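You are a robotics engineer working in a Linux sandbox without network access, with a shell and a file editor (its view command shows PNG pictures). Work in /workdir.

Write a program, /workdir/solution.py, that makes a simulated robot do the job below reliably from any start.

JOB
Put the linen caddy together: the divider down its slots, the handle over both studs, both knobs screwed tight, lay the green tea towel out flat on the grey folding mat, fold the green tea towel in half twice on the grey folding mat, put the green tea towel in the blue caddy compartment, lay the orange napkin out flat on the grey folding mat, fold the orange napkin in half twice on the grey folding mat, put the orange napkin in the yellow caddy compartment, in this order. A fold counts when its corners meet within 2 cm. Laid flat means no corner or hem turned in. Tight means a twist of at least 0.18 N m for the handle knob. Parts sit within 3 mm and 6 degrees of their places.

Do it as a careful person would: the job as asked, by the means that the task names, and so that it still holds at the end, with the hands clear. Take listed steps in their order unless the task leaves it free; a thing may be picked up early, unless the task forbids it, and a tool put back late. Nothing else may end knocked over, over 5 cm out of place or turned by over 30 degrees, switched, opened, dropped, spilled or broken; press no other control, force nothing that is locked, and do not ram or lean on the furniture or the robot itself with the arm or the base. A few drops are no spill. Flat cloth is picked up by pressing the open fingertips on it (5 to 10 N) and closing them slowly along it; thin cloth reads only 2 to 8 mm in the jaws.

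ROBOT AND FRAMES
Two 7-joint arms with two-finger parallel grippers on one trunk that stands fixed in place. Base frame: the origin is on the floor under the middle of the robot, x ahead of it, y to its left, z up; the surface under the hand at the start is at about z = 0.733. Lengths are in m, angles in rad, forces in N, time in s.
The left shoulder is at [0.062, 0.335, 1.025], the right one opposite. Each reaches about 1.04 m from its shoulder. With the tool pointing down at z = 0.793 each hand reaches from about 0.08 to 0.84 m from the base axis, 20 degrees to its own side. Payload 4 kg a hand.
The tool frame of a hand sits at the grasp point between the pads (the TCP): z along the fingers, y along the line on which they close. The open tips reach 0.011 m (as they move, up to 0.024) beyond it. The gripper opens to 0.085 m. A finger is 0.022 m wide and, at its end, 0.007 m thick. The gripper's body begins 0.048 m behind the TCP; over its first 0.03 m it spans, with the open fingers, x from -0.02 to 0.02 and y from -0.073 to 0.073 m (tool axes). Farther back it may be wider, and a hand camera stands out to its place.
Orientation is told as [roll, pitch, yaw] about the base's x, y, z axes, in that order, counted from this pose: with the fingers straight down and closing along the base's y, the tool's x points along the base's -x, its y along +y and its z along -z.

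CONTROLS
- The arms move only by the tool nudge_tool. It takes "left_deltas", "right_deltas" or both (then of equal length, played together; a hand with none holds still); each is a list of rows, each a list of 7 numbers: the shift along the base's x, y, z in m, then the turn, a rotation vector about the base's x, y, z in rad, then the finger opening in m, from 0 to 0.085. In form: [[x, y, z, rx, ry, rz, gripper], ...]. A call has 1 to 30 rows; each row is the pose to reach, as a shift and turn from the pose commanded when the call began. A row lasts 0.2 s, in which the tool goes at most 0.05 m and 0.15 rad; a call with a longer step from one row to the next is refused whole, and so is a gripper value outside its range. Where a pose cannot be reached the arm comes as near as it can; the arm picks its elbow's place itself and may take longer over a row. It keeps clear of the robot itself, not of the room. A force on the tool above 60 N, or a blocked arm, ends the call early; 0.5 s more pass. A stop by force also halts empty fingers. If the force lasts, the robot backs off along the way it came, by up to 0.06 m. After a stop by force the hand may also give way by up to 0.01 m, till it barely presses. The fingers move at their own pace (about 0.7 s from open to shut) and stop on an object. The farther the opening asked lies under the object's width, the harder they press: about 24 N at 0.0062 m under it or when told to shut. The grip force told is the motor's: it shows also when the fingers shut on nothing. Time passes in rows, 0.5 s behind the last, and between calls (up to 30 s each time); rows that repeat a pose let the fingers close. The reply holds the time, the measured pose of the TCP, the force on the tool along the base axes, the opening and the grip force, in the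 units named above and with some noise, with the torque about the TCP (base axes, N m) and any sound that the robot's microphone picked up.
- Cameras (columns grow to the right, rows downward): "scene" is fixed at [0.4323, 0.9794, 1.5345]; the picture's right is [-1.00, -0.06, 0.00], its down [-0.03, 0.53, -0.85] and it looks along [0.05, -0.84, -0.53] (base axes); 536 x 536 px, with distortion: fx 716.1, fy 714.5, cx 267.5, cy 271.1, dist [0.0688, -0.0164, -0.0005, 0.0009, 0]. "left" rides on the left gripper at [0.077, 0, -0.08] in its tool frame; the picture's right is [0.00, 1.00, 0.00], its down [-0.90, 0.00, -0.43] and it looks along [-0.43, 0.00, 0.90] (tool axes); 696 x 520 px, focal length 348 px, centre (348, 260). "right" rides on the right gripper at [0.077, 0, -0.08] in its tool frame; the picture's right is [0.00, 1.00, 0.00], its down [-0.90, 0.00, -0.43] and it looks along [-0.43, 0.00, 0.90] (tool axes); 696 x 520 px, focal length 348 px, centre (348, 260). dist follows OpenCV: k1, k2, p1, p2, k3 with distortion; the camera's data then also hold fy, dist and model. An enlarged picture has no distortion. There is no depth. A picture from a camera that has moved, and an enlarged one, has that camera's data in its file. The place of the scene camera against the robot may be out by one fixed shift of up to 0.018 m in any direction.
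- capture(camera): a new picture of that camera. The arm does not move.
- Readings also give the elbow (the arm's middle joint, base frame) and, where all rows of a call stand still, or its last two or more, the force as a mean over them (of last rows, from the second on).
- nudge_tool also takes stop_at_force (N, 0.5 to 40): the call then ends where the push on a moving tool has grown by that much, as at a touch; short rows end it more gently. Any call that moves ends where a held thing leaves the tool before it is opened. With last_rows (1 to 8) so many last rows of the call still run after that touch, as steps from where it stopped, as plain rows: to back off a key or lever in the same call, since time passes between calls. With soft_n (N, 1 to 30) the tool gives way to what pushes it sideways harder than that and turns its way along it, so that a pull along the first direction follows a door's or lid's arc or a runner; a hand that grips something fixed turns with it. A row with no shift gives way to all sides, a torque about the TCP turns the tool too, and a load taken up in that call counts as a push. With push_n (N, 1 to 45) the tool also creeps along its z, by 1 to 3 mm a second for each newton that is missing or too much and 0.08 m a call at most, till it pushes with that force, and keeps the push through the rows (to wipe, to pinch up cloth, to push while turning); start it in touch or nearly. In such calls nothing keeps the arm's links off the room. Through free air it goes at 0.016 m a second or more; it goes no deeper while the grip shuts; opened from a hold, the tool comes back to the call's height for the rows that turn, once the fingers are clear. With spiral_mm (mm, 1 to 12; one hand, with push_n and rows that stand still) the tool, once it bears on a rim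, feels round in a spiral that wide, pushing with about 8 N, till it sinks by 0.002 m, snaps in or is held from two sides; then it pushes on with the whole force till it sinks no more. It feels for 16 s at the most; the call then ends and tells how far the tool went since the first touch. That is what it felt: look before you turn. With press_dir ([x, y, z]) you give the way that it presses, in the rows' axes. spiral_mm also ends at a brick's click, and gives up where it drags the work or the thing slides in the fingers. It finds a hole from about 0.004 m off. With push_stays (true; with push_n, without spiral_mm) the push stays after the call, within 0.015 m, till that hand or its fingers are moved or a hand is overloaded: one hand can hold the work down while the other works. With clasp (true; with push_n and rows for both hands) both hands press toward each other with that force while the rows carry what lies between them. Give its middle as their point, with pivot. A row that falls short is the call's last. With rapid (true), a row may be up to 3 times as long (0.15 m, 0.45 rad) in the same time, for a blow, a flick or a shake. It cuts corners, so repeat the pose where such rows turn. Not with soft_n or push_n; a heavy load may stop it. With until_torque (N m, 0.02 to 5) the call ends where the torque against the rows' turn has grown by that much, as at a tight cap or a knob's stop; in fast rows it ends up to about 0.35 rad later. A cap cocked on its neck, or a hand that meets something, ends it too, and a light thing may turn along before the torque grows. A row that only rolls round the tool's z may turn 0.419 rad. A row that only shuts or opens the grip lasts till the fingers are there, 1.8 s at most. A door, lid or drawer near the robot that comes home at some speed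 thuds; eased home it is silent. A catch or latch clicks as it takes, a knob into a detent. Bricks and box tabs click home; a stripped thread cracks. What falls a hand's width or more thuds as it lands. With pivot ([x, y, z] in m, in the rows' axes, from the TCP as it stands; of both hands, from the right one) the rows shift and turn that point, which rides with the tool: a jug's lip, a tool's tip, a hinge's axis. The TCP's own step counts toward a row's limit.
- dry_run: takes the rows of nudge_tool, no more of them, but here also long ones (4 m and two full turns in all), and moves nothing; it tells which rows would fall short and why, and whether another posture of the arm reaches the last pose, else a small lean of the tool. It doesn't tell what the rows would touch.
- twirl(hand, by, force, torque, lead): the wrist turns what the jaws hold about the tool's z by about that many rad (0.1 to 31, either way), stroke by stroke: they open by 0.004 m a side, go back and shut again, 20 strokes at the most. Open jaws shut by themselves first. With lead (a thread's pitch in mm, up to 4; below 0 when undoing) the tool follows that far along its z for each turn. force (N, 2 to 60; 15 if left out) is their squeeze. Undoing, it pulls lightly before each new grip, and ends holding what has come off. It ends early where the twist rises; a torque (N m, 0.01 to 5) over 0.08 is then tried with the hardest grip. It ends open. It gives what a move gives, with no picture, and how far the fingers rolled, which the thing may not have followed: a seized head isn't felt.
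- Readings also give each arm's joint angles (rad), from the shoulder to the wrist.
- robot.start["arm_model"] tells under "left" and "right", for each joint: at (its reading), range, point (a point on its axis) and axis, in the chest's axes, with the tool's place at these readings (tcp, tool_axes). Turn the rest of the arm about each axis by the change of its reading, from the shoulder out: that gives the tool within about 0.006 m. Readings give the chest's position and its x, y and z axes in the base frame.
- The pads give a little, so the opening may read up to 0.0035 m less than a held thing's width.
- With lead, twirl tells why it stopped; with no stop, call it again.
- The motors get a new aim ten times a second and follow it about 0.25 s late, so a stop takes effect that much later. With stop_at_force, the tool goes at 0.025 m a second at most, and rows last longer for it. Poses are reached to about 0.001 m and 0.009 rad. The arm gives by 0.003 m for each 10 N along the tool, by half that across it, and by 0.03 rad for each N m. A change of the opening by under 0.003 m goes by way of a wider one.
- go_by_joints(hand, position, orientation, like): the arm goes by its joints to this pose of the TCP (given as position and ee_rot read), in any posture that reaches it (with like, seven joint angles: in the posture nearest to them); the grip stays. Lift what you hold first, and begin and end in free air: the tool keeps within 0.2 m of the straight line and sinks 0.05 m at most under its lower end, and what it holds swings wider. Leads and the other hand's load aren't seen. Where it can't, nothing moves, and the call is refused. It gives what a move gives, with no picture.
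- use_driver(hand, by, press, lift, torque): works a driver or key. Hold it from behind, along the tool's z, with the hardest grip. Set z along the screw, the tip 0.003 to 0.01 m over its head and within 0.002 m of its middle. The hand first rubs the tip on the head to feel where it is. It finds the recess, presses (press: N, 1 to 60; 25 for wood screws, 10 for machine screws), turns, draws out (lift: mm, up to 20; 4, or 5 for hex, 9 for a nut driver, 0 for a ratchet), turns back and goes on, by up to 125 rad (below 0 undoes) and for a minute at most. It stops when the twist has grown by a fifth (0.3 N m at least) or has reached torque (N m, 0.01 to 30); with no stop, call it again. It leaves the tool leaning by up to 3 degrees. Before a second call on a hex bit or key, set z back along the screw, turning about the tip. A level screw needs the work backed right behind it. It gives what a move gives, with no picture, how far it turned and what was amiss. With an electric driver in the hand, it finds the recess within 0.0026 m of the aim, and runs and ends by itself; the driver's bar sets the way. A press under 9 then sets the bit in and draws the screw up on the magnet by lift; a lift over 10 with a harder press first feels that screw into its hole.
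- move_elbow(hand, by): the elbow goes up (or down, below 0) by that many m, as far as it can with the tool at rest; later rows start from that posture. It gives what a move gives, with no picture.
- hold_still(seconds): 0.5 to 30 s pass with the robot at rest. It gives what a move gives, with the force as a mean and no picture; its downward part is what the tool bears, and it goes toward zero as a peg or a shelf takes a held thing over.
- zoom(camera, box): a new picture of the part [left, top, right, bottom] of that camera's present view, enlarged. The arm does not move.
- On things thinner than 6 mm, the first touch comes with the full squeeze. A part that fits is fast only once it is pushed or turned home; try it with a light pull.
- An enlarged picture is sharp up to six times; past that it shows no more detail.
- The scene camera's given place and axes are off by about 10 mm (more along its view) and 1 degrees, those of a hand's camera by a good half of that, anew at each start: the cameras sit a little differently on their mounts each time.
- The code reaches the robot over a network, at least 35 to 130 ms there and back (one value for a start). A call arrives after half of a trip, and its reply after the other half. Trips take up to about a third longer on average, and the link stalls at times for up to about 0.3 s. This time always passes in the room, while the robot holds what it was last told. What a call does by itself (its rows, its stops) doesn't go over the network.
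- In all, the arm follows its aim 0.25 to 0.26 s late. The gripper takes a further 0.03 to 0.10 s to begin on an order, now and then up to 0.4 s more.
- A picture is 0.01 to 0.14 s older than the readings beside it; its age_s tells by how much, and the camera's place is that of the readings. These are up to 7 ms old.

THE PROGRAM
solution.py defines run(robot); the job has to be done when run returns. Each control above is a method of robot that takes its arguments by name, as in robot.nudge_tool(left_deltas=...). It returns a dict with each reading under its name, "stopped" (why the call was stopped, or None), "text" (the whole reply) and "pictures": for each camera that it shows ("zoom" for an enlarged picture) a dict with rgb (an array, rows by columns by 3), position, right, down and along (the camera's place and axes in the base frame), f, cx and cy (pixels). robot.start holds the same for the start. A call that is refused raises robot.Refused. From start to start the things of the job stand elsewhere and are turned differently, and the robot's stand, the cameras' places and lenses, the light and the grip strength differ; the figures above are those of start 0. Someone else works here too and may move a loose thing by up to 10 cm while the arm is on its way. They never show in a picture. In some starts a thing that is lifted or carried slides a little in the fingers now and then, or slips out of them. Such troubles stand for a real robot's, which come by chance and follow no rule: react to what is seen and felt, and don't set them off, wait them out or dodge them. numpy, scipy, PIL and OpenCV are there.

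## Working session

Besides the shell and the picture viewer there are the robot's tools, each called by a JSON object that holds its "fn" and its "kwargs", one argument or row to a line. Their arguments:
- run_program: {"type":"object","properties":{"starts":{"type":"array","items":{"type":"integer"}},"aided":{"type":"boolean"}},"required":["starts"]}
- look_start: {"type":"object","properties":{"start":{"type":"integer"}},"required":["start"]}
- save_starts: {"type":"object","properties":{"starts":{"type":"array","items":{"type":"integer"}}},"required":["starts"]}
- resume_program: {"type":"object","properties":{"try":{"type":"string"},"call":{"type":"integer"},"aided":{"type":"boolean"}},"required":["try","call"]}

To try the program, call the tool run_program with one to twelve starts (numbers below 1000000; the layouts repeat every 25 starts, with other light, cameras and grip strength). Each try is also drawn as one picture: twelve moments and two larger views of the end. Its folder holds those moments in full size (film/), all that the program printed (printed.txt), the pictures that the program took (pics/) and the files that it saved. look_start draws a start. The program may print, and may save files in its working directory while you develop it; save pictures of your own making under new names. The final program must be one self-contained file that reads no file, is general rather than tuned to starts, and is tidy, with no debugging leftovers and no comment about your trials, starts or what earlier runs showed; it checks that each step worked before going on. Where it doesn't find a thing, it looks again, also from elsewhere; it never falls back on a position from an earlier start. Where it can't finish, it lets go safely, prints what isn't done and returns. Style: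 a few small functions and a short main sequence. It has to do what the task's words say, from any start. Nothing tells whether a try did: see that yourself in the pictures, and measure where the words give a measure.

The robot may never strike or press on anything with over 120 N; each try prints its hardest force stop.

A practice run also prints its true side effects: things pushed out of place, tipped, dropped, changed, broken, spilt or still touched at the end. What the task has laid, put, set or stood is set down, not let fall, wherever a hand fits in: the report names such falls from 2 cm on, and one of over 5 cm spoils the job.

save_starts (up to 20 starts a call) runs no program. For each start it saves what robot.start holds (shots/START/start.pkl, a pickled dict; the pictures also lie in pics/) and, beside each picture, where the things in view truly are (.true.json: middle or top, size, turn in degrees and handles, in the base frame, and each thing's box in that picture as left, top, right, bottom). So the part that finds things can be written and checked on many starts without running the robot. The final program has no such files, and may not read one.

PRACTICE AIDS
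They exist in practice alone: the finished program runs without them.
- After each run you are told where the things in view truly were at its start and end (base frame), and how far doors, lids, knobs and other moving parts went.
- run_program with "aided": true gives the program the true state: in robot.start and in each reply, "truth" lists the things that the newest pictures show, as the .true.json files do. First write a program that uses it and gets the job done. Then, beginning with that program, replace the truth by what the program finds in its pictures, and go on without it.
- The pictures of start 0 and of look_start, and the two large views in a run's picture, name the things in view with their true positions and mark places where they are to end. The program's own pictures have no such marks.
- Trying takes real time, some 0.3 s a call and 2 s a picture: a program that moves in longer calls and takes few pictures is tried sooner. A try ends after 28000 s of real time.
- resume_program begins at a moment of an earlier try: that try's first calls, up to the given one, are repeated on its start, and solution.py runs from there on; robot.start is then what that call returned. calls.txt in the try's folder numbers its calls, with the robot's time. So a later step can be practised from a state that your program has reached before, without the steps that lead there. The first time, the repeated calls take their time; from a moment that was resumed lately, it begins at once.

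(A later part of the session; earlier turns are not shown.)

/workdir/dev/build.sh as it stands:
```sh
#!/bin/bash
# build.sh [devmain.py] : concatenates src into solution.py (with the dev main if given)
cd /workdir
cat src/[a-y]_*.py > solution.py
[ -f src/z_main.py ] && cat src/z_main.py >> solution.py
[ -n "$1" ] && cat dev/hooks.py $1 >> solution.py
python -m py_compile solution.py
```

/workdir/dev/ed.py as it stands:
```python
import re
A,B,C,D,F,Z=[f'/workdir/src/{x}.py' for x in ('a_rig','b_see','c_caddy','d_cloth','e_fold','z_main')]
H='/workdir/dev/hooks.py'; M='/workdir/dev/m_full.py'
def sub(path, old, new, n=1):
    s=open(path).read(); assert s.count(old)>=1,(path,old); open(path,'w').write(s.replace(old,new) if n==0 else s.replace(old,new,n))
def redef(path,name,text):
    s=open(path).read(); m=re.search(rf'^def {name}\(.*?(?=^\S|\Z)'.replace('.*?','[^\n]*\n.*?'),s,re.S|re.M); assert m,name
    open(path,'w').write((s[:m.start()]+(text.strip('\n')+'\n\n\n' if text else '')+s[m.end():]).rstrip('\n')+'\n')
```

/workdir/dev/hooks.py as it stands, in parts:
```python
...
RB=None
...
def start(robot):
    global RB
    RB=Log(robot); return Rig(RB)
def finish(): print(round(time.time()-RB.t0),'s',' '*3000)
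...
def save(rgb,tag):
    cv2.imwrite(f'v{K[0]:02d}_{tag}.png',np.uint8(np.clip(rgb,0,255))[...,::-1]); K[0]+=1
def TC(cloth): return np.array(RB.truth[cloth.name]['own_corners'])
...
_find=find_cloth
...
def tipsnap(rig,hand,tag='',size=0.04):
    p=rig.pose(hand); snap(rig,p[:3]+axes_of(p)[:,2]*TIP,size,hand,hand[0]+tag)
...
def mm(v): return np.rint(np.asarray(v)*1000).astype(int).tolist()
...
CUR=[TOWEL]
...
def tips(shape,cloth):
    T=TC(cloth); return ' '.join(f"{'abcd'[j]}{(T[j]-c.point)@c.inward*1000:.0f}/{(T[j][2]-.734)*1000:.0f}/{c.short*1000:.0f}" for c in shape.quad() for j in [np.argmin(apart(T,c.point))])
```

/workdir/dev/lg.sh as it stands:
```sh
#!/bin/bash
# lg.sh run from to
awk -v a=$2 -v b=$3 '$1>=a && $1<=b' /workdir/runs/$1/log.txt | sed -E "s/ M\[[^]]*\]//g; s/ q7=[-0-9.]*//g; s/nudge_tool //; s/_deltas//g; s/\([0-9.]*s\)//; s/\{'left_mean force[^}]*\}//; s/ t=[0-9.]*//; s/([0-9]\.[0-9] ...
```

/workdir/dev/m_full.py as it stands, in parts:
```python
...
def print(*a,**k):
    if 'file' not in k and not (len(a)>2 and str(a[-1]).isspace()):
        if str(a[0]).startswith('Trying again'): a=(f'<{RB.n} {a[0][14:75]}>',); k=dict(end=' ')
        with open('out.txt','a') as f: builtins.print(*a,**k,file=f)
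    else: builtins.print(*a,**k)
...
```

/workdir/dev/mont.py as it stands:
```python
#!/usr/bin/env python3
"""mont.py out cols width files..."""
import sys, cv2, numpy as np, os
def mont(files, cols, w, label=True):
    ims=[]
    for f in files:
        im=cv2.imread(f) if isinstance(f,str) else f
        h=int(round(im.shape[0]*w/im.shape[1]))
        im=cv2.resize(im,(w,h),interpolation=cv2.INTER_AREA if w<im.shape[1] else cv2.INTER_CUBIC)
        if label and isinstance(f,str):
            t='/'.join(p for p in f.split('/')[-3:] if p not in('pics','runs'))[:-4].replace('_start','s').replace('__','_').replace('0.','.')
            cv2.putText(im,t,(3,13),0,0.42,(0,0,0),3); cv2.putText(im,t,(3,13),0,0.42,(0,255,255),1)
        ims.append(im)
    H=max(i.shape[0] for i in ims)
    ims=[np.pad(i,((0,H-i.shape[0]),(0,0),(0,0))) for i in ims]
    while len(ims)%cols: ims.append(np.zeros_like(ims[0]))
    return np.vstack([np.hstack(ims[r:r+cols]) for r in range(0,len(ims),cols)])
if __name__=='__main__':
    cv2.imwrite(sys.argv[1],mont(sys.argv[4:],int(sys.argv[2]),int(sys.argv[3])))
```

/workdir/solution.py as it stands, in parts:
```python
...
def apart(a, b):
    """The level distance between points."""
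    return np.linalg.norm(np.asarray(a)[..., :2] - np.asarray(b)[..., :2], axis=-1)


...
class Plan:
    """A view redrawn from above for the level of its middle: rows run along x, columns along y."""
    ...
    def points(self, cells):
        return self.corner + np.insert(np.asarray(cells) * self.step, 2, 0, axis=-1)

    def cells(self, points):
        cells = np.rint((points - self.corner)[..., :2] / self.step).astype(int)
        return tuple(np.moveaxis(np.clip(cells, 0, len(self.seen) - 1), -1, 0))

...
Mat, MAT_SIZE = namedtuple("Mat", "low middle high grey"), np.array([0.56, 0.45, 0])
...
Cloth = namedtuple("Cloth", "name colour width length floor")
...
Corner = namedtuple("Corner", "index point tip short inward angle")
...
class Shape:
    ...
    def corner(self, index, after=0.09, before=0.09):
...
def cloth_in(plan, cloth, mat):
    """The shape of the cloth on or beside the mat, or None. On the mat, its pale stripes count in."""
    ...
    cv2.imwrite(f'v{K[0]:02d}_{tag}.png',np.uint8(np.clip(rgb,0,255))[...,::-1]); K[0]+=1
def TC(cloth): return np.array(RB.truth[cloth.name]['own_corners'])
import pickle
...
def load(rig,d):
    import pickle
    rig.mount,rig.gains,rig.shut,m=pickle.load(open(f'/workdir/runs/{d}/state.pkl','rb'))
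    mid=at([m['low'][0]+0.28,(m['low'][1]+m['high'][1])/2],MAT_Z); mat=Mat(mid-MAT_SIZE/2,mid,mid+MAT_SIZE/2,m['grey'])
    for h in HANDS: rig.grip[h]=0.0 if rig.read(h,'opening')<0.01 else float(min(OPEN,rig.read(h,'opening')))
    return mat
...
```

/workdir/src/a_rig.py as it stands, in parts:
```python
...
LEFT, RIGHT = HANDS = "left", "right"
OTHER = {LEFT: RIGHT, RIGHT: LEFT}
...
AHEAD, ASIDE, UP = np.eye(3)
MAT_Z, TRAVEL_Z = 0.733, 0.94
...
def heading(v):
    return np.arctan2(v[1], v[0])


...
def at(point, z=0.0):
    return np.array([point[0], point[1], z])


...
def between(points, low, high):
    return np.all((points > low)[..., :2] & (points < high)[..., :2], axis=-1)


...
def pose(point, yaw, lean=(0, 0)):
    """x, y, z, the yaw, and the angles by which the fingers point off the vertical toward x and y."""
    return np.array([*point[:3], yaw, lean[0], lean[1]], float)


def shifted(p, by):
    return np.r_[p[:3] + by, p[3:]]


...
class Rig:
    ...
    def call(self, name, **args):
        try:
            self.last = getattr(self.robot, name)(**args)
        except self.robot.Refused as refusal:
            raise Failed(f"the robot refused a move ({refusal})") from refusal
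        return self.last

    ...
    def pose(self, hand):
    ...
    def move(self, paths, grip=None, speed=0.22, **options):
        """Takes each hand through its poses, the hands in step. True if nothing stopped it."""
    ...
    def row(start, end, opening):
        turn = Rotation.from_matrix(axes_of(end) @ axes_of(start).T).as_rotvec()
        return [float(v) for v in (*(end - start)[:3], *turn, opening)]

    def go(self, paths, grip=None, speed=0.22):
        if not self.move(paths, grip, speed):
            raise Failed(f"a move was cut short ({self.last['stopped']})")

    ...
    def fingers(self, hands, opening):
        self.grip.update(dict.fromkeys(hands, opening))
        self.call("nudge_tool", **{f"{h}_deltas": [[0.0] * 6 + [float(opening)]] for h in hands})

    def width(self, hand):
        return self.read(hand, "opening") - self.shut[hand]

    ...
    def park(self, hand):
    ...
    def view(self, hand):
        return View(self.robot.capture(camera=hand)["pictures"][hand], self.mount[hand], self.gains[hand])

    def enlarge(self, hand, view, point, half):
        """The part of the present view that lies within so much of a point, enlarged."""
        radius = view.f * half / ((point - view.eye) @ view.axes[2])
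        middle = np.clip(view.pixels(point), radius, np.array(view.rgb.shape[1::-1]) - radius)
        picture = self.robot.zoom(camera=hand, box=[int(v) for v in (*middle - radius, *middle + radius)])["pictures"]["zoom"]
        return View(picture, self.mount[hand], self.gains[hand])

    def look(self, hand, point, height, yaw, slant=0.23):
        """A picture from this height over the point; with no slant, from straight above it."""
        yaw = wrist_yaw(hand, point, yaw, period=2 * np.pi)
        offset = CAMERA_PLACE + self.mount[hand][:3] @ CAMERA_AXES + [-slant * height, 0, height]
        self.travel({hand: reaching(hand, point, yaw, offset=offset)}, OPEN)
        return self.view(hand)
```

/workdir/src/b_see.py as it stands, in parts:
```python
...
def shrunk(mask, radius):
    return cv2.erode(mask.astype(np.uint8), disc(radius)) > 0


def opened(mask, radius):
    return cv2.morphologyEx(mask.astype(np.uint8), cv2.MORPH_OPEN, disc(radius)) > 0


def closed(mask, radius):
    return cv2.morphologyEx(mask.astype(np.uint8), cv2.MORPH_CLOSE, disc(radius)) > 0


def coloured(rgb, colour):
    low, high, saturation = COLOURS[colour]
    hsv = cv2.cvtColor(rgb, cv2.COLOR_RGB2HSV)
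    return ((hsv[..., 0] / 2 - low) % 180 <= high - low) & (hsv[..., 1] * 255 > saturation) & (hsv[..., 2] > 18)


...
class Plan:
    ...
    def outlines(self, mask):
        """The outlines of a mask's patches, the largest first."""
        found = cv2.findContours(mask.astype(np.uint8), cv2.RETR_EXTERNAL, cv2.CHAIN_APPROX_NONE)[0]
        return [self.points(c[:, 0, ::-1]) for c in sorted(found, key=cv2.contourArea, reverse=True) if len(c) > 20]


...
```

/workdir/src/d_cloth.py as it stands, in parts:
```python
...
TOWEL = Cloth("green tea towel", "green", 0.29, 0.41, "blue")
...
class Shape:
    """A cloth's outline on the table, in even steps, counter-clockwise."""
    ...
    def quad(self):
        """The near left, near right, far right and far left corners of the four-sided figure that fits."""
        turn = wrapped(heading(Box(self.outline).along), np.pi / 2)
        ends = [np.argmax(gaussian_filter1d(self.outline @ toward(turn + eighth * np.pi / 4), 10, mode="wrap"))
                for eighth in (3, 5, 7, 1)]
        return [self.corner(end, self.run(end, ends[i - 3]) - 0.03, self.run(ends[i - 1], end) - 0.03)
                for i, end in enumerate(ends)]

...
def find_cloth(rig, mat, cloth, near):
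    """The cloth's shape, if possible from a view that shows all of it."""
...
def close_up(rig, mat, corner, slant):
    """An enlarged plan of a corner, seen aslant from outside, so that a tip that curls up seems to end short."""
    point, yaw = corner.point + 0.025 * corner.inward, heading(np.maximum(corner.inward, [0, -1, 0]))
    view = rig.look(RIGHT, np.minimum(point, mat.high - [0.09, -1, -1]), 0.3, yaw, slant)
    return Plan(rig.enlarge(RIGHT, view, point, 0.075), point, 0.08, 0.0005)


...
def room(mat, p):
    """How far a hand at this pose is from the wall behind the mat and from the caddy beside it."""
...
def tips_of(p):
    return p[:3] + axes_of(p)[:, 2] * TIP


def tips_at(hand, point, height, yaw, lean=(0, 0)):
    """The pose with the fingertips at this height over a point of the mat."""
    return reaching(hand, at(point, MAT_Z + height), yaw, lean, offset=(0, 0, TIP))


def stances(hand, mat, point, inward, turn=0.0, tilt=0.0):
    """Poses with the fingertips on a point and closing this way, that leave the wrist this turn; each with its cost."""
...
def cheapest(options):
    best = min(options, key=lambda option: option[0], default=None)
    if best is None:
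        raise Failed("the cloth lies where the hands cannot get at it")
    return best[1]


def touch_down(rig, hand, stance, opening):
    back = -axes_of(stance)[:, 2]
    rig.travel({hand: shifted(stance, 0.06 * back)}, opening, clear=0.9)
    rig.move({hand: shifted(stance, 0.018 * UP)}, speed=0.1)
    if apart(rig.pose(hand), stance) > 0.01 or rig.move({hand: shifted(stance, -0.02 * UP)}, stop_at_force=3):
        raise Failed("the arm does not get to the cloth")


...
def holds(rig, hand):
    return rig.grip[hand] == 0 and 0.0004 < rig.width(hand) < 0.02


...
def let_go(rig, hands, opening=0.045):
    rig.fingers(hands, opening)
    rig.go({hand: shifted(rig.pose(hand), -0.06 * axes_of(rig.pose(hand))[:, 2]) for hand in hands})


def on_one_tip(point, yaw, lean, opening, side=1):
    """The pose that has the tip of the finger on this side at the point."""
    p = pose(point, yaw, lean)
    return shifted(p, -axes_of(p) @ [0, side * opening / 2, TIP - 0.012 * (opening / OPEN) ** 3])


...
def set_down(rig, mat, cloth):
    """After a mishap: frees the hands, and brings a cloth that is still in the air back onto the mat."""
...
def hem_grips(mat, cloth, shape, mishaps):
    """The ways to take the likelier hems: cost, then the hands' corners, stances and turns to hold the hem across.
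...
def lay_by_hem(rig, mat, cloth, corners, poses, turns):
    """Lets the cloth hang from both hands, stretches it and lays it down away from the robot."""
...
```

View /workdir/view/a.png

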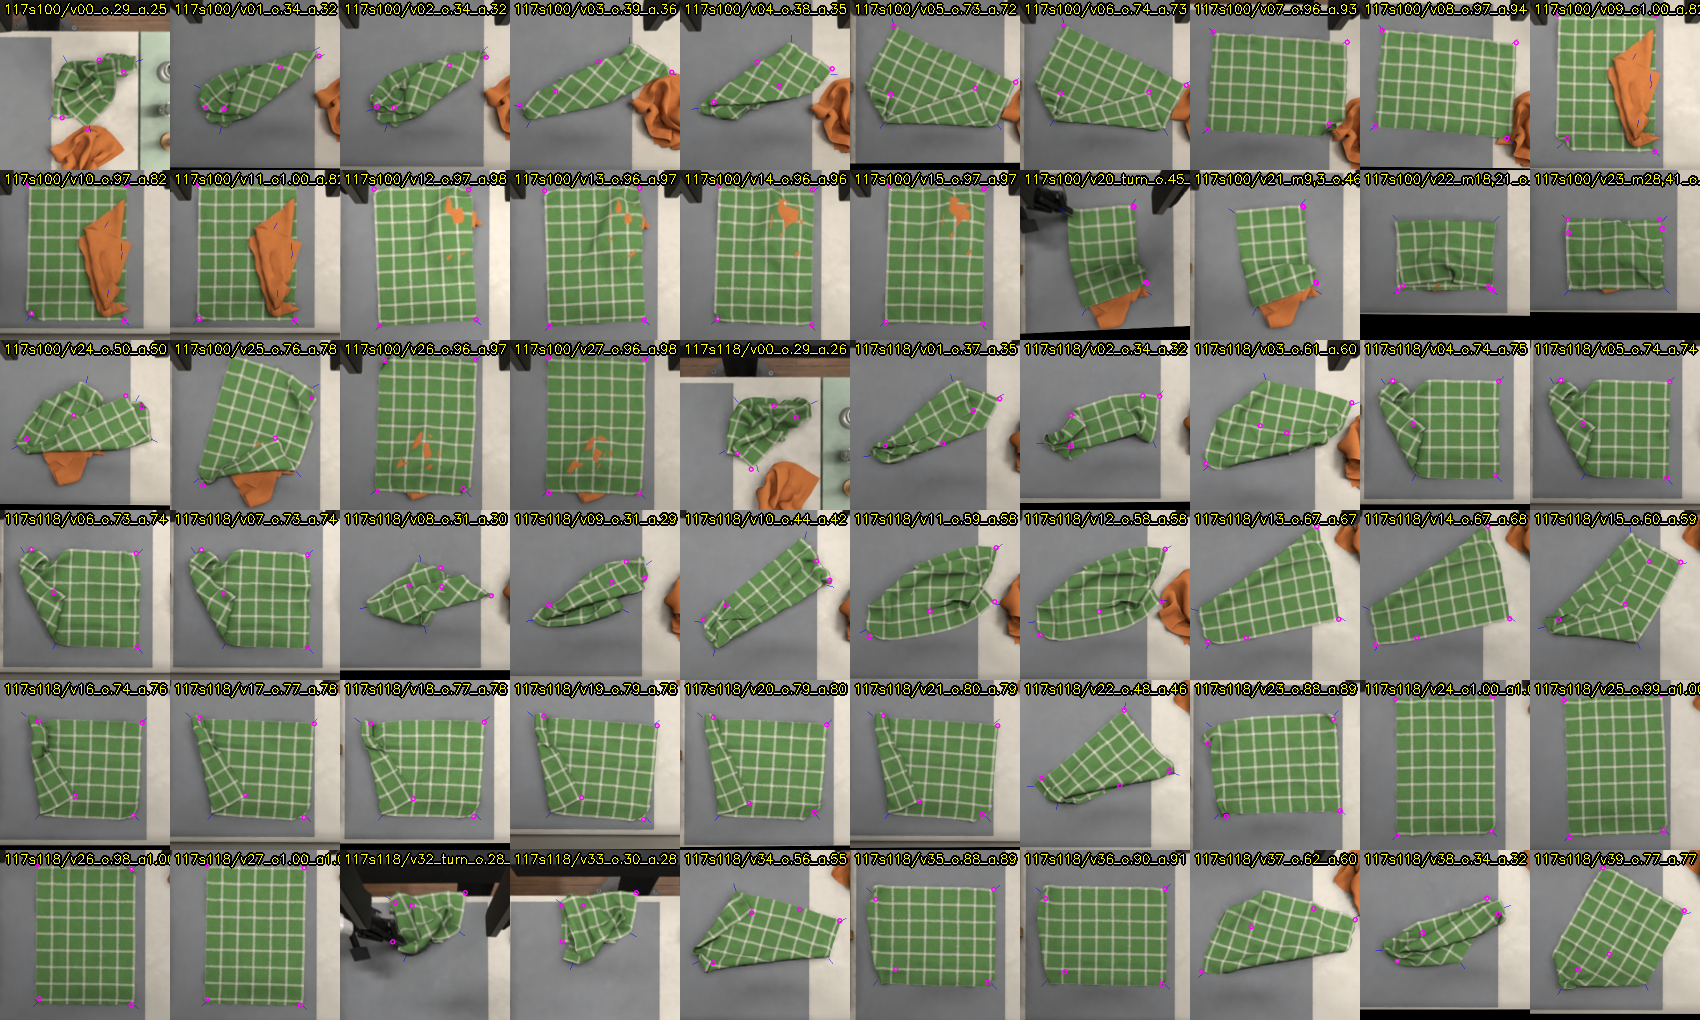

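```bash
cd /workdir; dev/build.sh; cat > dev/t_close.py <<'E'
import sys,glob,pickle; sys.path.insert(0,'/workdir')
from solution import *
def loadc(f):
    d=pickle.load(open(f,'rb')); pl=Plan.__new__(Plan); pl.step,pl.corner,pl.rgb,pl.seen=d['step'],d['origin'],d['rgb'].astype(np.float32),d['seen']
    pl.grid=pl.points(np.moveaxis(np.indices(pl.seen.shape),0,-1)); return d,pl,Corner(*d['corner']),Cloth(*d['cloth']),Mat(*d['mat'])
def sheet(ims,cols,w,out='/workdir/view/a.png'):
    ims=[cv2.putText(cv2.resize(np.ascontiguousarray(np.uint8(i.clip(0,255))[...,::-1]),(w,w),interpolation=cv2.INTER_AREA),t,(2,11),0,0.4,(0,255,255),1,cv2.LINE_AA) for i,t in ims]
    ims+=[ims[0]*0]*(-len(ims)%cols); cv2.imwrite(out,np.vstack([np.hstack(ims[i:i+cols]) for i in range(0,len(ims),cols)]))
if __name__=='__main__':
    ims=[]
    for f in sorted(glob.glob(f'/workdir/runs/{sys.argv[1]}_*/c*t.pkl')):
        d,pl,c,cloth,mat=loadc(f); s=cloth_in(pl,cloth,mat); k=s.corner(np.argmin(apart(s.outline,c.point-0.03*c.inward)),0.07,0.07)
        T=np.array(d['truth']['own_corners']); t=T[np.argmin(apart(T,c.point))]
        im=pl.rgb.copy(); P=lambda p:tuple(int(c) for c in pl.cells(np.asarray(p))[::-1])
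        for p in s.outline: im[pl.cells(p)]=255
        cv2.circle(im,P(k.point),3,(0,0,255),-1); cv2.circle(im,P(t),3,(255,0,255),-1)
        r,cc=pl.cells(c.point+0.02*c.inward)
        ims.append((k.short,im[r-100:r+100,cc-100:cc+100],f"{f.split('start')[1][:3]} s{k.short*1000:.0f} a{(t-k.point)@k.inward*1000:.0f} z{(t[2]-.734)*1000:.0f} {np.degrees(k.angle):.0f}"))
    ims.sort(key=lambda x:x[0]); sheet([i[1:] for i in ims],12,150)
E
python dev/t_close.py 117
```

```text
(no output)
```

View /workdir/view/a.png

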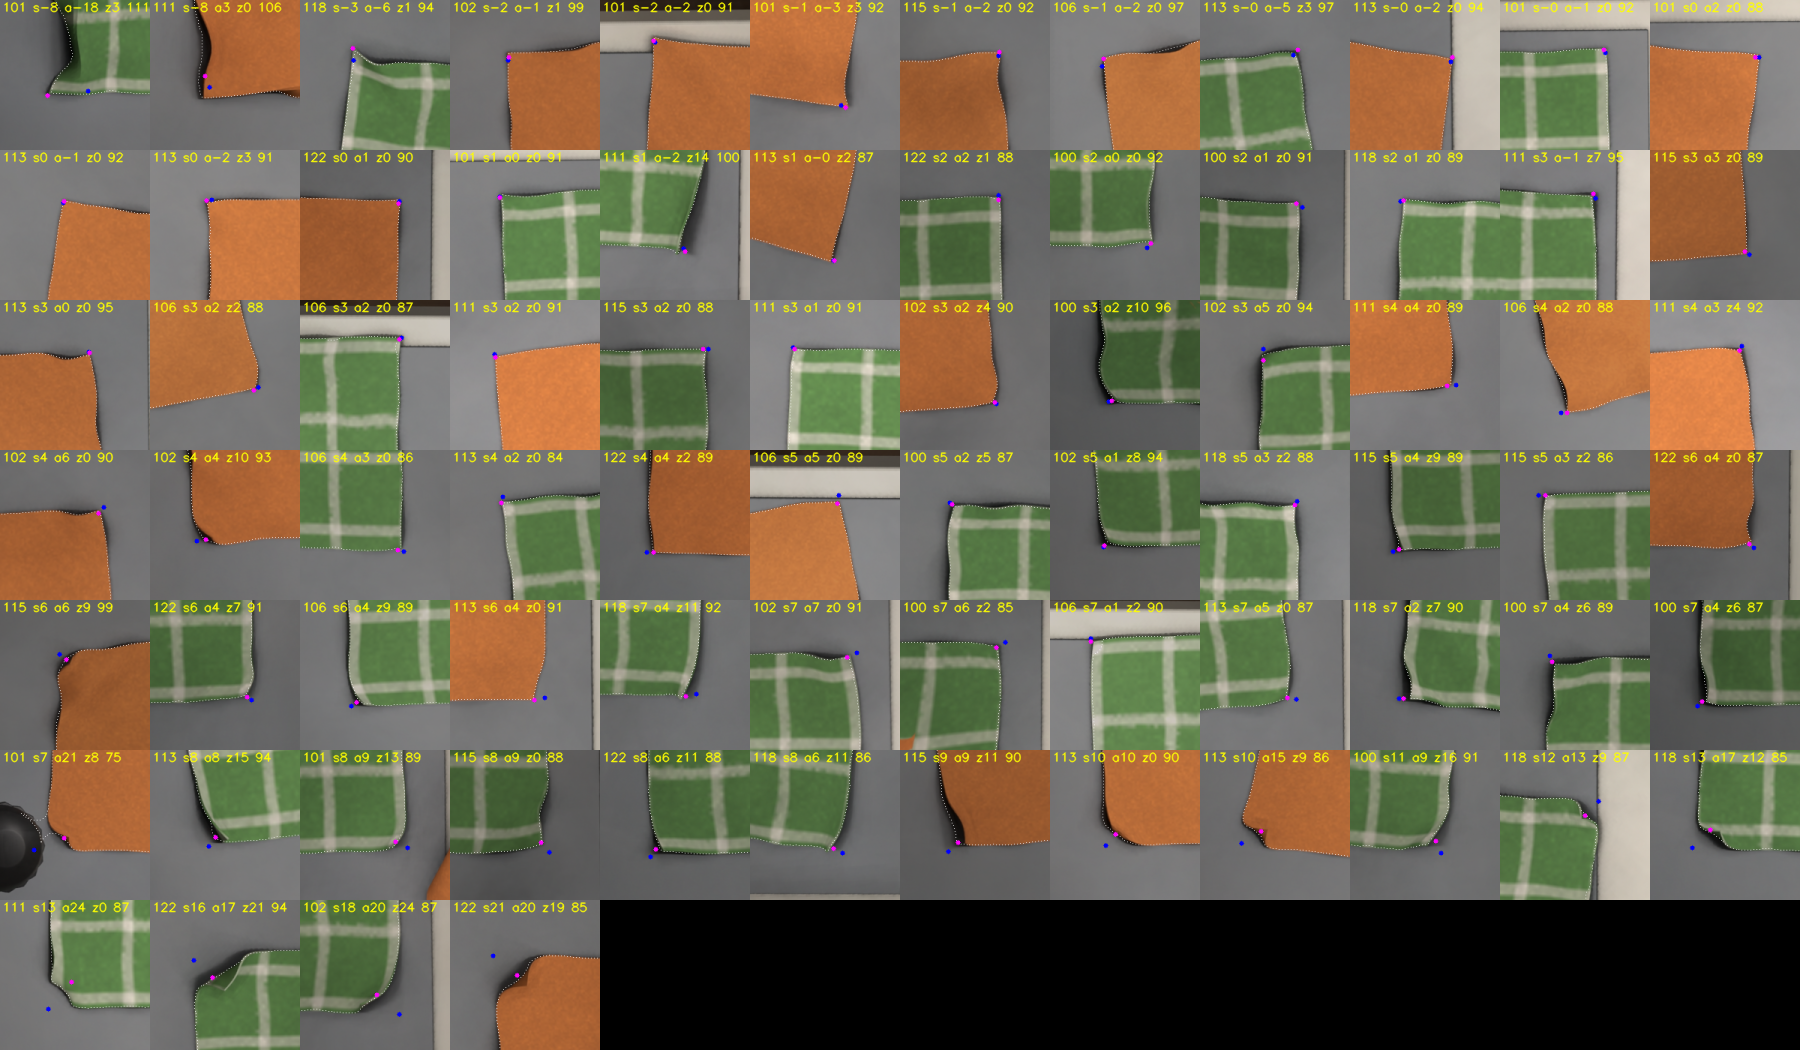

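```bash
cd /workdir; python - <<'E'
import sys; sys.path.insert(0,'/workdir/dev')
from ed import *
redef(D,'cloth_in','''
def cloth_in(plan, cloth, mat, shade=0.0):
    """The shape of the cloth on or beside the mat, or None. On the mat, its pale stripes count in.

    What has less than this share of the cloth's brightness is left out as shade.
    """
    table = between(plan.grid, mat.low - [0.08, 0.01, 0], mat.high + [0.03, 0.35, 0])
    dyed = opened(coloured(plan.rgb, cloth.colour) & table & plan.seen, 1)
    bright = plan.rgb[..., :2].max(axis=2)
    pale = (bright > np.minimum(1.09 * plan.rgb[..., 2], 175)) & between(plan.grid, mat.low + 0.005, mat.high - 0.005)
    mask = dyed | shrunk(pale, 2) & ~shrunk(~dyed, round(0.018 / plan.step))
    mask = closed(mask & (bright * dyed.sum() >= shade * bright[dyed].sum()), 5)
    for outline in plan.outlines(mask)[:1]:
        shape = Shape(outline)
        shape.whole = np.sum(~shrunk(plan.seen, 3)[plan.cells(outline)]) < 5
        shape.plan, shape.mask = plan, mask
        if shape.area > 0.004:
            return shape
    return None
''')
E
cat > dev/m_a.py <<'E'
def near_corner(rig,mat,cloth,c):
    pl=close_up(rig,mat,c,0.45); s=cloth_in(pl,cloth,mat,0.6); k=s.corner(np.argmin(apart(s.outline,c.point-0.03*c.inward)),0.07,0.07); save(pl.rgb,f's{k.short*1000:.0f}'); return k
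def uncurl(rig,mat,cloth,c,reach,low):
    inward=c.inward; j=np.argmin(apart(TC(cloth),c.point))
    def st(tag): T=TC(cloth)[j]; print(tag,mm([(T-c.point)@inward,np.cross(T-c.point,inward)[2],T[2]-.734]),mm([(tips_of(rig.pose(hand))-c.point)@inward,tips_of(rig.pose(hand))[2]-MAT_Z]),round(rig.width(hand)*1000,1),end='; ')
    hand,stance=cheapest((cost+0.2*(h==LEFT),(h,p)) for h in HANDS for cost,p in stances(h,mat,c.point+0.014*inward,inward))
    rig.park(OTHER[hand]); st('a')
    touch_down(rig,hand,stance,0.04); down=shifted(rig.pose(hand),0.003*UP); rig.go({hand:down}); st('down')
    rig.fingers([hand],0); st('shut'); tipsnap(rig,hand,'g',0.04)
    way=[shifted(down,inward*a*reach+UP*z) for a,z in((0,0.008),(0.25,0.04),(0.6,0.045),(1,low))]
    rig.move({hand:way},speed=0.08); st('in'); tipsnap(rig,hand,'i',0.07)
    rig.move({hand:way[::-1]},speed=0.08); st('back')
    let_go(rig,[hand]); st('end'); print()
def run(robot):
    rig=start(robot); print(time.strftime('%X'))
    try:
        mat=load(rig,'112_start109'); rig.view(RIGHT)
        cloth=CUR[0]=TOWEL
        shape=_find(rig,mat,cloth,np.array(RB.truth[cloth.name]['centre'])); print(tips(shape,cloth))
        c=near_corner(rig,mat,cloth,shape.quad()[2])
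        uncurl(rig,mat,cloth,c,0.11,0.006)
        c=near_corner(rig,mat,cloth,c)
        shape=find_cloth(rig,mat,cloth,shape.middle); print(tips(shape,cloth))
    except Exception: print(traceback.format_exc(chain=False)[-500:])
    finish()
E
dev/build.sh dev/m_a.py
```

```text
(no output)
```

{"fn": "resume_program", "kwargs": {
  "try": "112_start109",
  "call": 169,
  "aided": true
}}

```text
start 109: the program ran to its end; ended at 391 s after 24 calls; force stops 0; side effects: none; picture: runs/118_start109/film.png
truly, at the start (base frame, m): caddy divider middle [0.718, -0.275, 0.761], turned 72.0 degrees; caddy handle middle [0.589, -0.363, 0.741], turned -67.0 degrees; handle knob middle [0.374, -0.433, 0.744], turned -52.0 degrees; handle knob middle [0.489, -0.448, 0.744], turned -150.0 degrees; green tea towel middle [0.375, 0.083, 0.747], its own corners [[0.39, 0.169, 0.731], [0.328, 0.125, 0.741], [0.415, -0.046, 0.731], [0.496, 0.021, 0.731]], 27% lying open; grey folding mat top [0.55, -0.285, 0.733], turned -90.0 degrees; blue caddy compartment top [0.429, -0.645, 0.736], turned -90.0 degrees; orange napkin middle [0.705, 0.073, 0.749], its own corners [[0.728, 0.104, 0.731], [0.787, 0.076, 0.76], [0.766, 0.039, 0.745], [0.589, 0.104, 0.731]], 27% lying open; yellow caddy compartment top [0.672, -0.645, 0.736], turned -90.0 degrees; fountain tower middle [0.49, 0.278, 0.797], turned -90.0 degrees; fountain auger middle [0.585, 0.298, 0.819], turned -90.0 degrees; linen caddy middle [0.54, -0.645, 0.805], turned -90.0 degrees; peg stand middle [0.585, 0.298, 0.741], turned -90.0 degrees; small tier middle [0.375, 0.293, 0.743], turned -90.0 degrees
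truly, at the end (base frame, m): caddy divider middle [0.561, -0.64, 0.764], turned 92.0 degrees; caddy handle middle [0.561, -0.641, 0.858], turned -88.0 degrees; handle knob middle [0.564, -0.757, 0.883], turned -48.0 degrees; handle knob middle [0.557, -0.524, 0.883], turned -149.0 degrees; green tea towel middle [0.565, -0.239, 0.734], its own corners [[0.773, -0.105, 0.734], [0.763, -0.383, 0.748], [0.353, -0.384, 0.736], [0.362, -0.094, 0.734]], 99% lying open; grey folding mat top [0.55, -0.285, 0.733], turned -90.0 degrees; blue caddy compartment top [0.429, -0.644, 0.736], turned -88.0 degrees; orange napkin middle [0.704, 0.072, 0.749], its own corners [[0.727, 0.104, 0.731], [0.787, 0.074, 0.761], [0.764, 0.033, 0.741], [0.589, 0.104, 0.731]], 28% lying open; yellow caddy compartment top [0.672, -0.637, 0.736], turned -88.0 degrees; fountain crown middle [0.35, 0.398, 0.742], turned -90.0 degrees; tier spacer middle [0.34, 0.493, 0.738], turned -90.0 degrees; fountain base middle [0.49, 0.533, 0.772], turned -90.0 degrees; fountain tower middle [0.49, 0.278, 0.797], turned -90.0 degrees; tier spacer middle [0.34, 0.573, 0.738], turned -90.0 degrees; medium tier middle [0.475, 0.383, 0.743], turned -90.0 degrees; small tier middle [0.375, 0.293, 0.743], turned -90.0 degrees
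```

```bash
cd /workdir; sed -E 's/  +/ /g' runs/118*/printed.txt; python dev/mont.py view/a.png 5 320 runs/118*/v*.png
```

```text
01:41:23
d2/0/6 c-7/2/-0 b8/15/7 a6/0/8
a [14, 0, 15] [-9, 198] 85.1; down [14, 0, 15] [17, 3] 40.5; shut [17, -1, 17] [17, 3] 1.7; in [129, -1, 24] [129, 10] 1.7; back [17, -1, 25] [17, 12] 1.7; end [5, 0, 14] [16, 73] 44.6; 
|4@24 o99 d2/0/6 c-8/2/-1 b8/14/7 a5/0/8
26 s 
```

View /workdir/view/a.png

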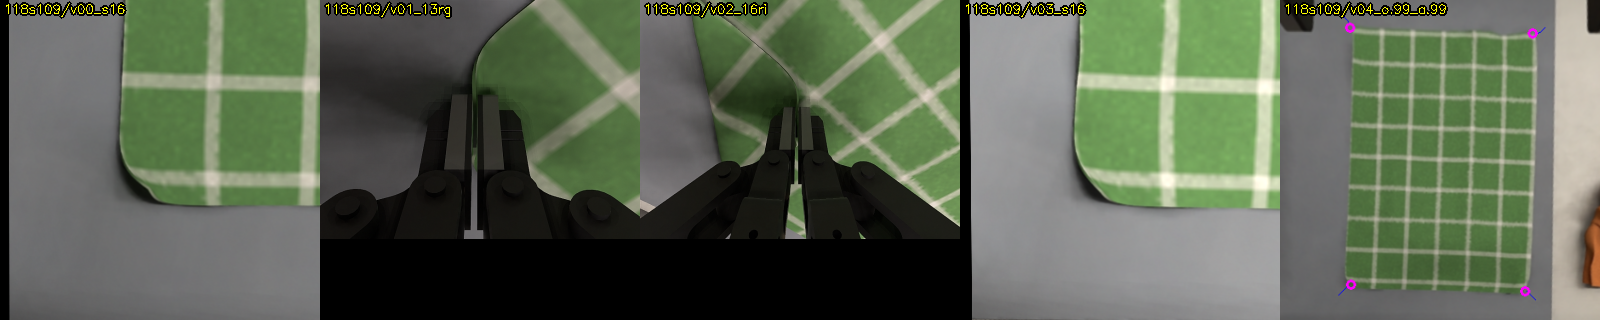

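```bash
cd /workdir; python - <<'E'
import sys; sys.path.insert(0,'/workdir/dev')
from ed import *
P='/workdir/dev/m_a.py'
sub(P,'way=[shifted(down,inward*a*reach+UP*z) for a,z in((0,0.008),(0.25,0.04),(0.6,0.045),(1,low))]','way=[tips_at(hand,tips_of(down)+inward*a*reach,z,down[3],down[4:]+l*inward[:2]) for a,z,l in((0.03,0.022,0),(0.25,0.045,0),(0.6,0.045,0.2),(1,0.02,0.7),(1,low,0.7))]')
E
dev/build.sh dev/m_a.py
```

```text
(no output)
```

{"fn": "resume_program", "kwargs": {
  "try": "112_start109",
  "call": 169,
  "aided": true
}}

```text
start 109: the program ran to its end; ended at 391 s after 24 calls; force stops 0; side effects: none; picture: runs/119_start109/film.png
truly, at the start (base frame, m): caddy divider middle [0.718, -0.275, 0.761], turned 72.0 degrees; caddy handle middle [0.589, -0.363, 0.741], turned -67.0 degrees; handle knob middle [0.374, -0.433, 0.744], turned -52.0 degrees; handle knob middle [0.489, -0.448, 0.744], turned -150.0 degrees; green tea towel middle [0.375, 0.083, 0.747], its own corners [[0.39, 0.169, 0.731], [0.328, 0.125, 0.741], [0.415, -0.046, 0.731], [0.496, 0.021, 0.731]], 27% lying open; grey folding mat top [0.55, -0.285, 0.733], turned -90.0 degrees; blue caddy compartment top [0.429, -0.645, 0.736], turned -90.0 degrees; orange napkin middle [0.705, 0.073, 0.749], its own corners [[0.728, 0.104, 0.731], [0.787, 0.076, 0.76], [0.766, 0.039, 0.745], [0.589, 0.104, 0.731]], 27% lying open; yellow caddy compartment top [0.672, -0.645, 0.736], turned -90.0 degrees; fountain tower middle [0.49, 0.278, 0.797], turned -90.0 degrees; fountain auger middle [0.585, 0.298, 0.819], turned -90.0 degrees; linen caddy middle [0.54, -0.645, 0.805], turned -90.0 degrees; peg stand middle [0.585, 0.298, 0.741], turned -90.0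 degrees; small tier middle [0.375, 0.293, 0.743], turned -90.0 degrees
truly, at the end (base frame, m): caddy divider middle [0.561, -0.64, 0.764], turned 92.0 degrees; caddy handle middle [0.561, -0.641, 0.858], turned -88.0 degrees; handle knob middle [0.564, -0.757, 0.883], turned -48.0 degrees; handle knob middle [0.557, -0.524, 0.883], turned -149.0 degrees; green tea towel middle [0.563, -0.238, 0.734], its own corners [[0.771, -0.103, 0.734], [0.765, -0.388, 0.74], [0.351, -0.382, 0.736], [0.36, -0.092, 0.734]], 100% lying open; grey folding mat top [0.55, -0.285, 0.733], turned -90.0 degrees; blue caddy compartment top [0.429, -0.644, 0.736], turned -88.0 degrees; orange napkin middle [0.704, 0.072, 0.749], its own corners [[0.727, 0.104, 0.731], [0.787, 0.074, 0.761], [0.764, 0.033, 0.741], [0.589, 0.104, 0.731]], 28% lying open; yellow caddy compartment top [0.672, -0.637, 0.736], turned -88.0 degrees; fountain crown middle [0.35, 0.398, 0.742], turned -90.0 degrees; tier spacer middle [0.34, 0.493, 0.738], turned -90.0 degrees; fountain base middle [0.49, 0.533, 0.772], turned -90.0 degrees; fountain tower middle [0.49, 0.278, 0.797], turned -90.0 degrees; tier spacer middle [0.34, 0.573, 0.738], turned -90.0 degrees; medium tier middle [0.475, 0.383, 0.743], turned -90.0 degrees; small tier middle [0.375, 0.293, 0.743], turned -90.0 degrees
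```

```bash
cd /workdir; sed -E 's/  +/ /g' runs/119*/printed.txt; python dev/mont.py view/a.png 5 320 runs/119*/v*.png
```

```text
01:42:24
d2/0/6 c-7/2/1 b8/15/7 a5/0/8
a [14, 0, 15] [-8, 198] 85.1; down [14, 0, 15] [17, 3] 40.4; shut [15, -2, 16] [16, 3] 1.6; in [122, -2, 19] [129, 9] 1.6; back [18, -2, 32] [18, 20] 1.6; end [0, -1, 6] [18, 81] 44.7; 
|4@24 o100 d2/0/6 c-7/2/0 b1/6/4 a4/0/7
27 s 
```

View /workdir/view/a.png

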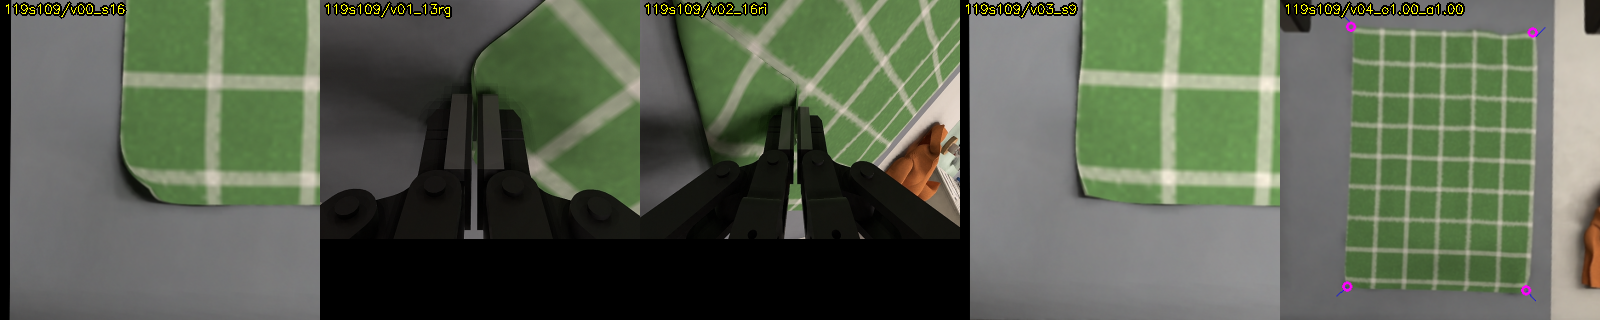

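```bash
cd /workdir; dev/lg.sh 119_start109 9 17 | cut -c1-120; python - <<'E'
import sys; sys.path.insert(0,'/workdir/dev')
from ed import *
redef(D,'smooth','''
def uncurl(rig, mat, corner):
    """Nips a tip that stands up or lies turned in, and bends its crease the other way by turning the whole corner over
    and back. False if there is no such tip to nip.
    """
    crease, inward = max(corner.short - 0.002, 0.013), corner.inward
    start, foot, opening = corner.point + 1.5 * crease * inward, corner.point + crease * inward, crease + 0.028
    hand, stance = cheapest((cost + 0.2 * (h == LEFT), (h, p)) for h in HANDS for cost, p in stances(h, mat, foot, inward))
    rig.park(OTHER[hand])
    poses = [on_one_tip(at(foot + (start - foot) * rest, MAT_Z), stance[3], stance[4:], opening * rest, 0)
             for rest in np.linspace(1, 0, 7)]
    touch_down(rig, hand, poses[0], opening)
    rig.call("nudge_tool", **{f"{hand}_deltas": [rig.row(poses[0], shifted(p, 0.0025 * UP), o)
                                                 for p, o in zip(poses, np.linspace(opening, 0, 7))]})
    rig.grip[hand] = 0
    nipped = holds(rig, hand)
    if nipped:
        leaning = [tips_at(hand, foot + 0.12 * inward, 0.002, stance[3], lean * inward) for lean in np.linspace(0.6, 0, 7)]
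        over = next((p for p in leaning if room(mat, p) > 0.015), leaning[-1])
        way = [shifted(poses[-1], 0.003 * inward + 0.022 * UP), shifted(poses[-1], 0.03 * inward + 0.045 * UP),
               shifted(poses[-1], 0.075 * inward + 0.045 * UP), shifted(over, 0.018 * UP)]
        rig.go({hand: [*way, over]}, speed=0.08)
        rig.go({hand: way[::-1]}, speed=0.08)
    let_go(rig, [hand])
    return nipped
''')
redef(D,'close_up','''
def close_up(rig, mat, corner, slant):
    """An enlarged plan of a corner, seen aslant from outside, so that a tip that curls up seems to end short."""
    point, yaw = corner.point + 0.025 * corner.inward, heading(np.maximum(corner.inward, [0, -1, 0]))
    view = rig.look(RIGHT, np.minimum(point, mat.high - [0.09, -1, -1]), 0.3, yaw, slant)
    return Plan(rig.enlarge(RIGHT, view, point, 0.075), point, 0.08, 0.0005)


def examined(rig, mat, cloth, corner):
    rig.park(LEFT)
    shape = cloth_in(close_up(rig, mat, corner, 0.45), cloth, mat, 0.6)
    return shape.corner(np.argmin(apart(shape.outline, corner.point - 0.03 * corner.inward)), 0.07, 0.07) if shape else corner
''')
E
cat > dev/m_a.py <<'E'
_un=uncurl; _lg=let_go
def let_go(rig,hands,*a): print('w',mm([rig.width(h)*10 for h in hands]),end=' '); _lg(rig,hands,*a)
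def run(robot):
    rig=start(robot); print(time.strftime('%X'))
    try:
        mat=load(rig,'112_start109'); rig.view(RIGHT)
        cloth=CUR[0]=TOWEL; near=np.array(RB.truth[cloth.name]['centre'])
        for k in range(5):
          try:
            shape=_find(rig,mat,cloth,near); print('\n',tips(shape,cloth))
            for c in shape.quad():
                j=np.argmin(apart(TC(cloth),c.point))
                for n in range(2):
                    t=TC(cloth)[j]
                    if t[2]<0.743 and (t-c.point)@c.inward<0.009: break
                    c=examined(rig,mat,cloth,c); save(close_up(rig,mat,c,.45).rgb,f'{k}{"abcd"[j]}s{c.short*1000:.0f}')
                    print('abcd'[j],mm(c.short),end=' '); r=uncurl(rig,mat,c); rig.view(RIGHT); t=TC(cloth)[j]; print('->',mm([(t-c.point)@c.inward,t[2]-.734]))
                    if not r: break
            shape=find_cloth(rig,mat,cloth,shape.middle); print(tips(shape,cloth))
            if k<4: near=lay_by_hem(rig,mat,cloth,*cheapest(hem_grips(mat,cloth,shape,0)))
          except Failed as e: print(e); set_down(rig,mat,cloth)
    except Exception: print(traceback.format_exc(chain=False)[-500:])
    finish()
E
dev/build.sh dev/m_a.py
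```

```text
9 {right: 1,stop_at_force: 3} | R p[.754,-.375,.757] r[-.004,.004,.759] F[.0,-.3,1.6] o.040 g.2 STOP:stopped in row 1 (r
10 {right: 1} | R p[.753,-.375,.759] r[-.005,.004,.759] F[-.1,.7,-.2] o.040 g.1
11 {right: 1} | R p[.754,-.375,.759] r[-.005,.004,.759] F[.4,-.3,.4] o.001 g32.7 
12 capture {camera: right}
13 zoom {camera: right,box: [236,217,459,439]}
14 {right: 10} | R p[.683,-.304,.760] r[.571,-.145,.718] F[-.7,.2,4.0] o.001 g32.8
15 capture {camera: right}
16 zoom {camera: right,box: [155,131,544,520]}
17 {right: 9} | R p[.752,-.374,.776] r[.003,.002,.757] F[-.5,.2,.1] o.001 g32.6
```

{"fn": "resume_program", "kwargs": {
  "try": "112_start109",
  "call": 169,
  "aided": true
}}

```text
start 109: the program ran to its end; ended at 742 s after 217 calls; force stops 0; side effects: none; picture: runs/120_start109/film.png
truly, at the start (base frame, m): caddy divider middle [0.718, -0.275, 0.761], turned 72.0 degrees; caddy handle middle [0.589, -0.363, 0.741], turned -67.0 degrees; handle knob middle [0.374, -0.433, 0.744], turned -52.0 degrees; handle knob middle [0.489, -0.448, 0.744], turned -150.0 degrees; green tea towel middle [0.375, 0.083, 0.747], its own corners [[0.39, 0.169, 0.731], [0.328, 0.125, 0.741], [0.415, -0.046, 0.731], [0.496, 0.021, 0.731]], 27% lying open; grey folding mat top [0.55, -0.285, 0.733], turned -90.0 degrees; blue caddy compartment top [0.429, -0.645, 0.736], turned -90.0 degrees; orange napkin middle [0.705, 0.073, 0.749], its own corners [[0.728, 0.104, 0.731], [0.787, 0.076, 0.76], [0.766, 0.039, 0.745], [0.589, 0.104, 0.731]], 27% lying open; yellow caddy compartment top [0.672, -0.645, 0.736], turned -90.0 degrees; fountain tower middle [0.49, 0.278, 0.797], turned -90.0 degrees; fountain auger middle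 [0.585, 0.298, 0.819], turned -90.0 degrees; linen caddy middle [0.54, -0.645, 0.805], turned -90.0 degrees; peg stand middle [0.585, 0.298, 0.741], turned -90.0 degrees; small tier middle [0.375, 0.293, 0.743], turned -90.0 degrees
truly, at the end (base frame, m): caddy divider middle [0.561, -0.64, 0.764], turned 92.0 degrees; caddy handle middle [0.561, -0.641, 0.858], turned -88.0 degrees; handle knob middle [0.564, -0.757, 0.883], turned -48.0 degrees; handle knob middle [0.557, -0.524, 0.883], turned -149.0 degrees; green tea towel middle [0.566, -0.245, 0.734], its own corners [[0.78, -0.113, 0.734], [0.763, -0.402, 0.74], [0.352, -0.379, 0.734], [0.369, -0.093, 0.734]], 100% lying open; grey folding mat top [0.55, -0.285, 0.733], turned -90.0 degrees; blue caddy compartment top [0.429, -0.644, 0.736], turned -88.0 degrees; orange napkin middle [0.704, 0.072, 0.749], its own corners [[0.727, 0.104, 0.731], [0.787, 0.074, 0.761], [0.764, 0.033, 0.741], [0.589, 0.104, 0.731]], 28% lying open; yellow caddy compartment top [0.672, -0.637, 0.736], turned -88.0 degrees; tier spacer middle [0.34, 0.493, 0.738], turned -90.0 degrees; fountain crown middle [0.35, 0.398, 0.742], turned -90.0 degrees; fountain base middle [0.49, 0.533, 0.772], turned -90.0 degrees; fountain tower middle [0.49, 0.278, 0.797], turned -90.0 degrees; tier spacer middle [0.34, 0.573, 0.738], turned -90.0 degrees; medium tier middle [0.475, 0.383, 0.743], turned -90.0 degrees; small tier middle [0.375, 0.293, 0.743], turned -90.0 degrees
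```

```bash
cd /workdir; sed -E 's/  +/ /g' runs/120*/printed.txt; python dev/mont.py view/a.png 7 220 runs/120*/v*.png
```

```text
01:43:54

 d2/0/6 c-7/2/-0 b8/15/7 a6/0/8
b 16 w [12] -> [10, 16]
b 14 w [17] -> [-3, 3]
|2@35 o99 d3/0/6 c-8/2/-1 b-1/3/3 a5/0/8
r2.1 l1.7 t26 w [20, 21] 
 a3/10/5 b-4/0/4 c0/7/3 d18/16/14
a 10 w [21] -> [-7, 1]
c 3 w [1] -> [0, 1]
d 14 w [15] -> [-3, 5]
|6@99 o100 a1/1/7 b-3/0/4 c-2/1/5 d-0/5/5
r1.8 l1.2 t26 w [12, 18] 
 d-0/0/6 c-1/10/-0 b11/9/9 a-1/2/4
c 2 w [0] -> [-6, 6]
b 10 w [18] -> [-1, 5]
|9@147 o99 d0/0/6 c-4/6/-1 b-3/5/1 a-1/2/5
r1.6 l1.9 t26 w [23, 16] 
 a0/0/6 b-4/0/3 c-1/1/4 d14/15/11
d 13 w [15] -> [-19, 3]
|11@182 o100 a-1/0/6 b-3/0/3 c1/2/5 d4/3/9
r2.2 l1.5 t26 w [15, 22] 
 d3/0/8 c-2/0/7 b29/12/19 a-1/0/5
b 21 w [16] -> [2, 6]
|13@217 o100 d3/0/8 c-3/0/6 b-0/6/2 a-1/0/5
449 s 
```

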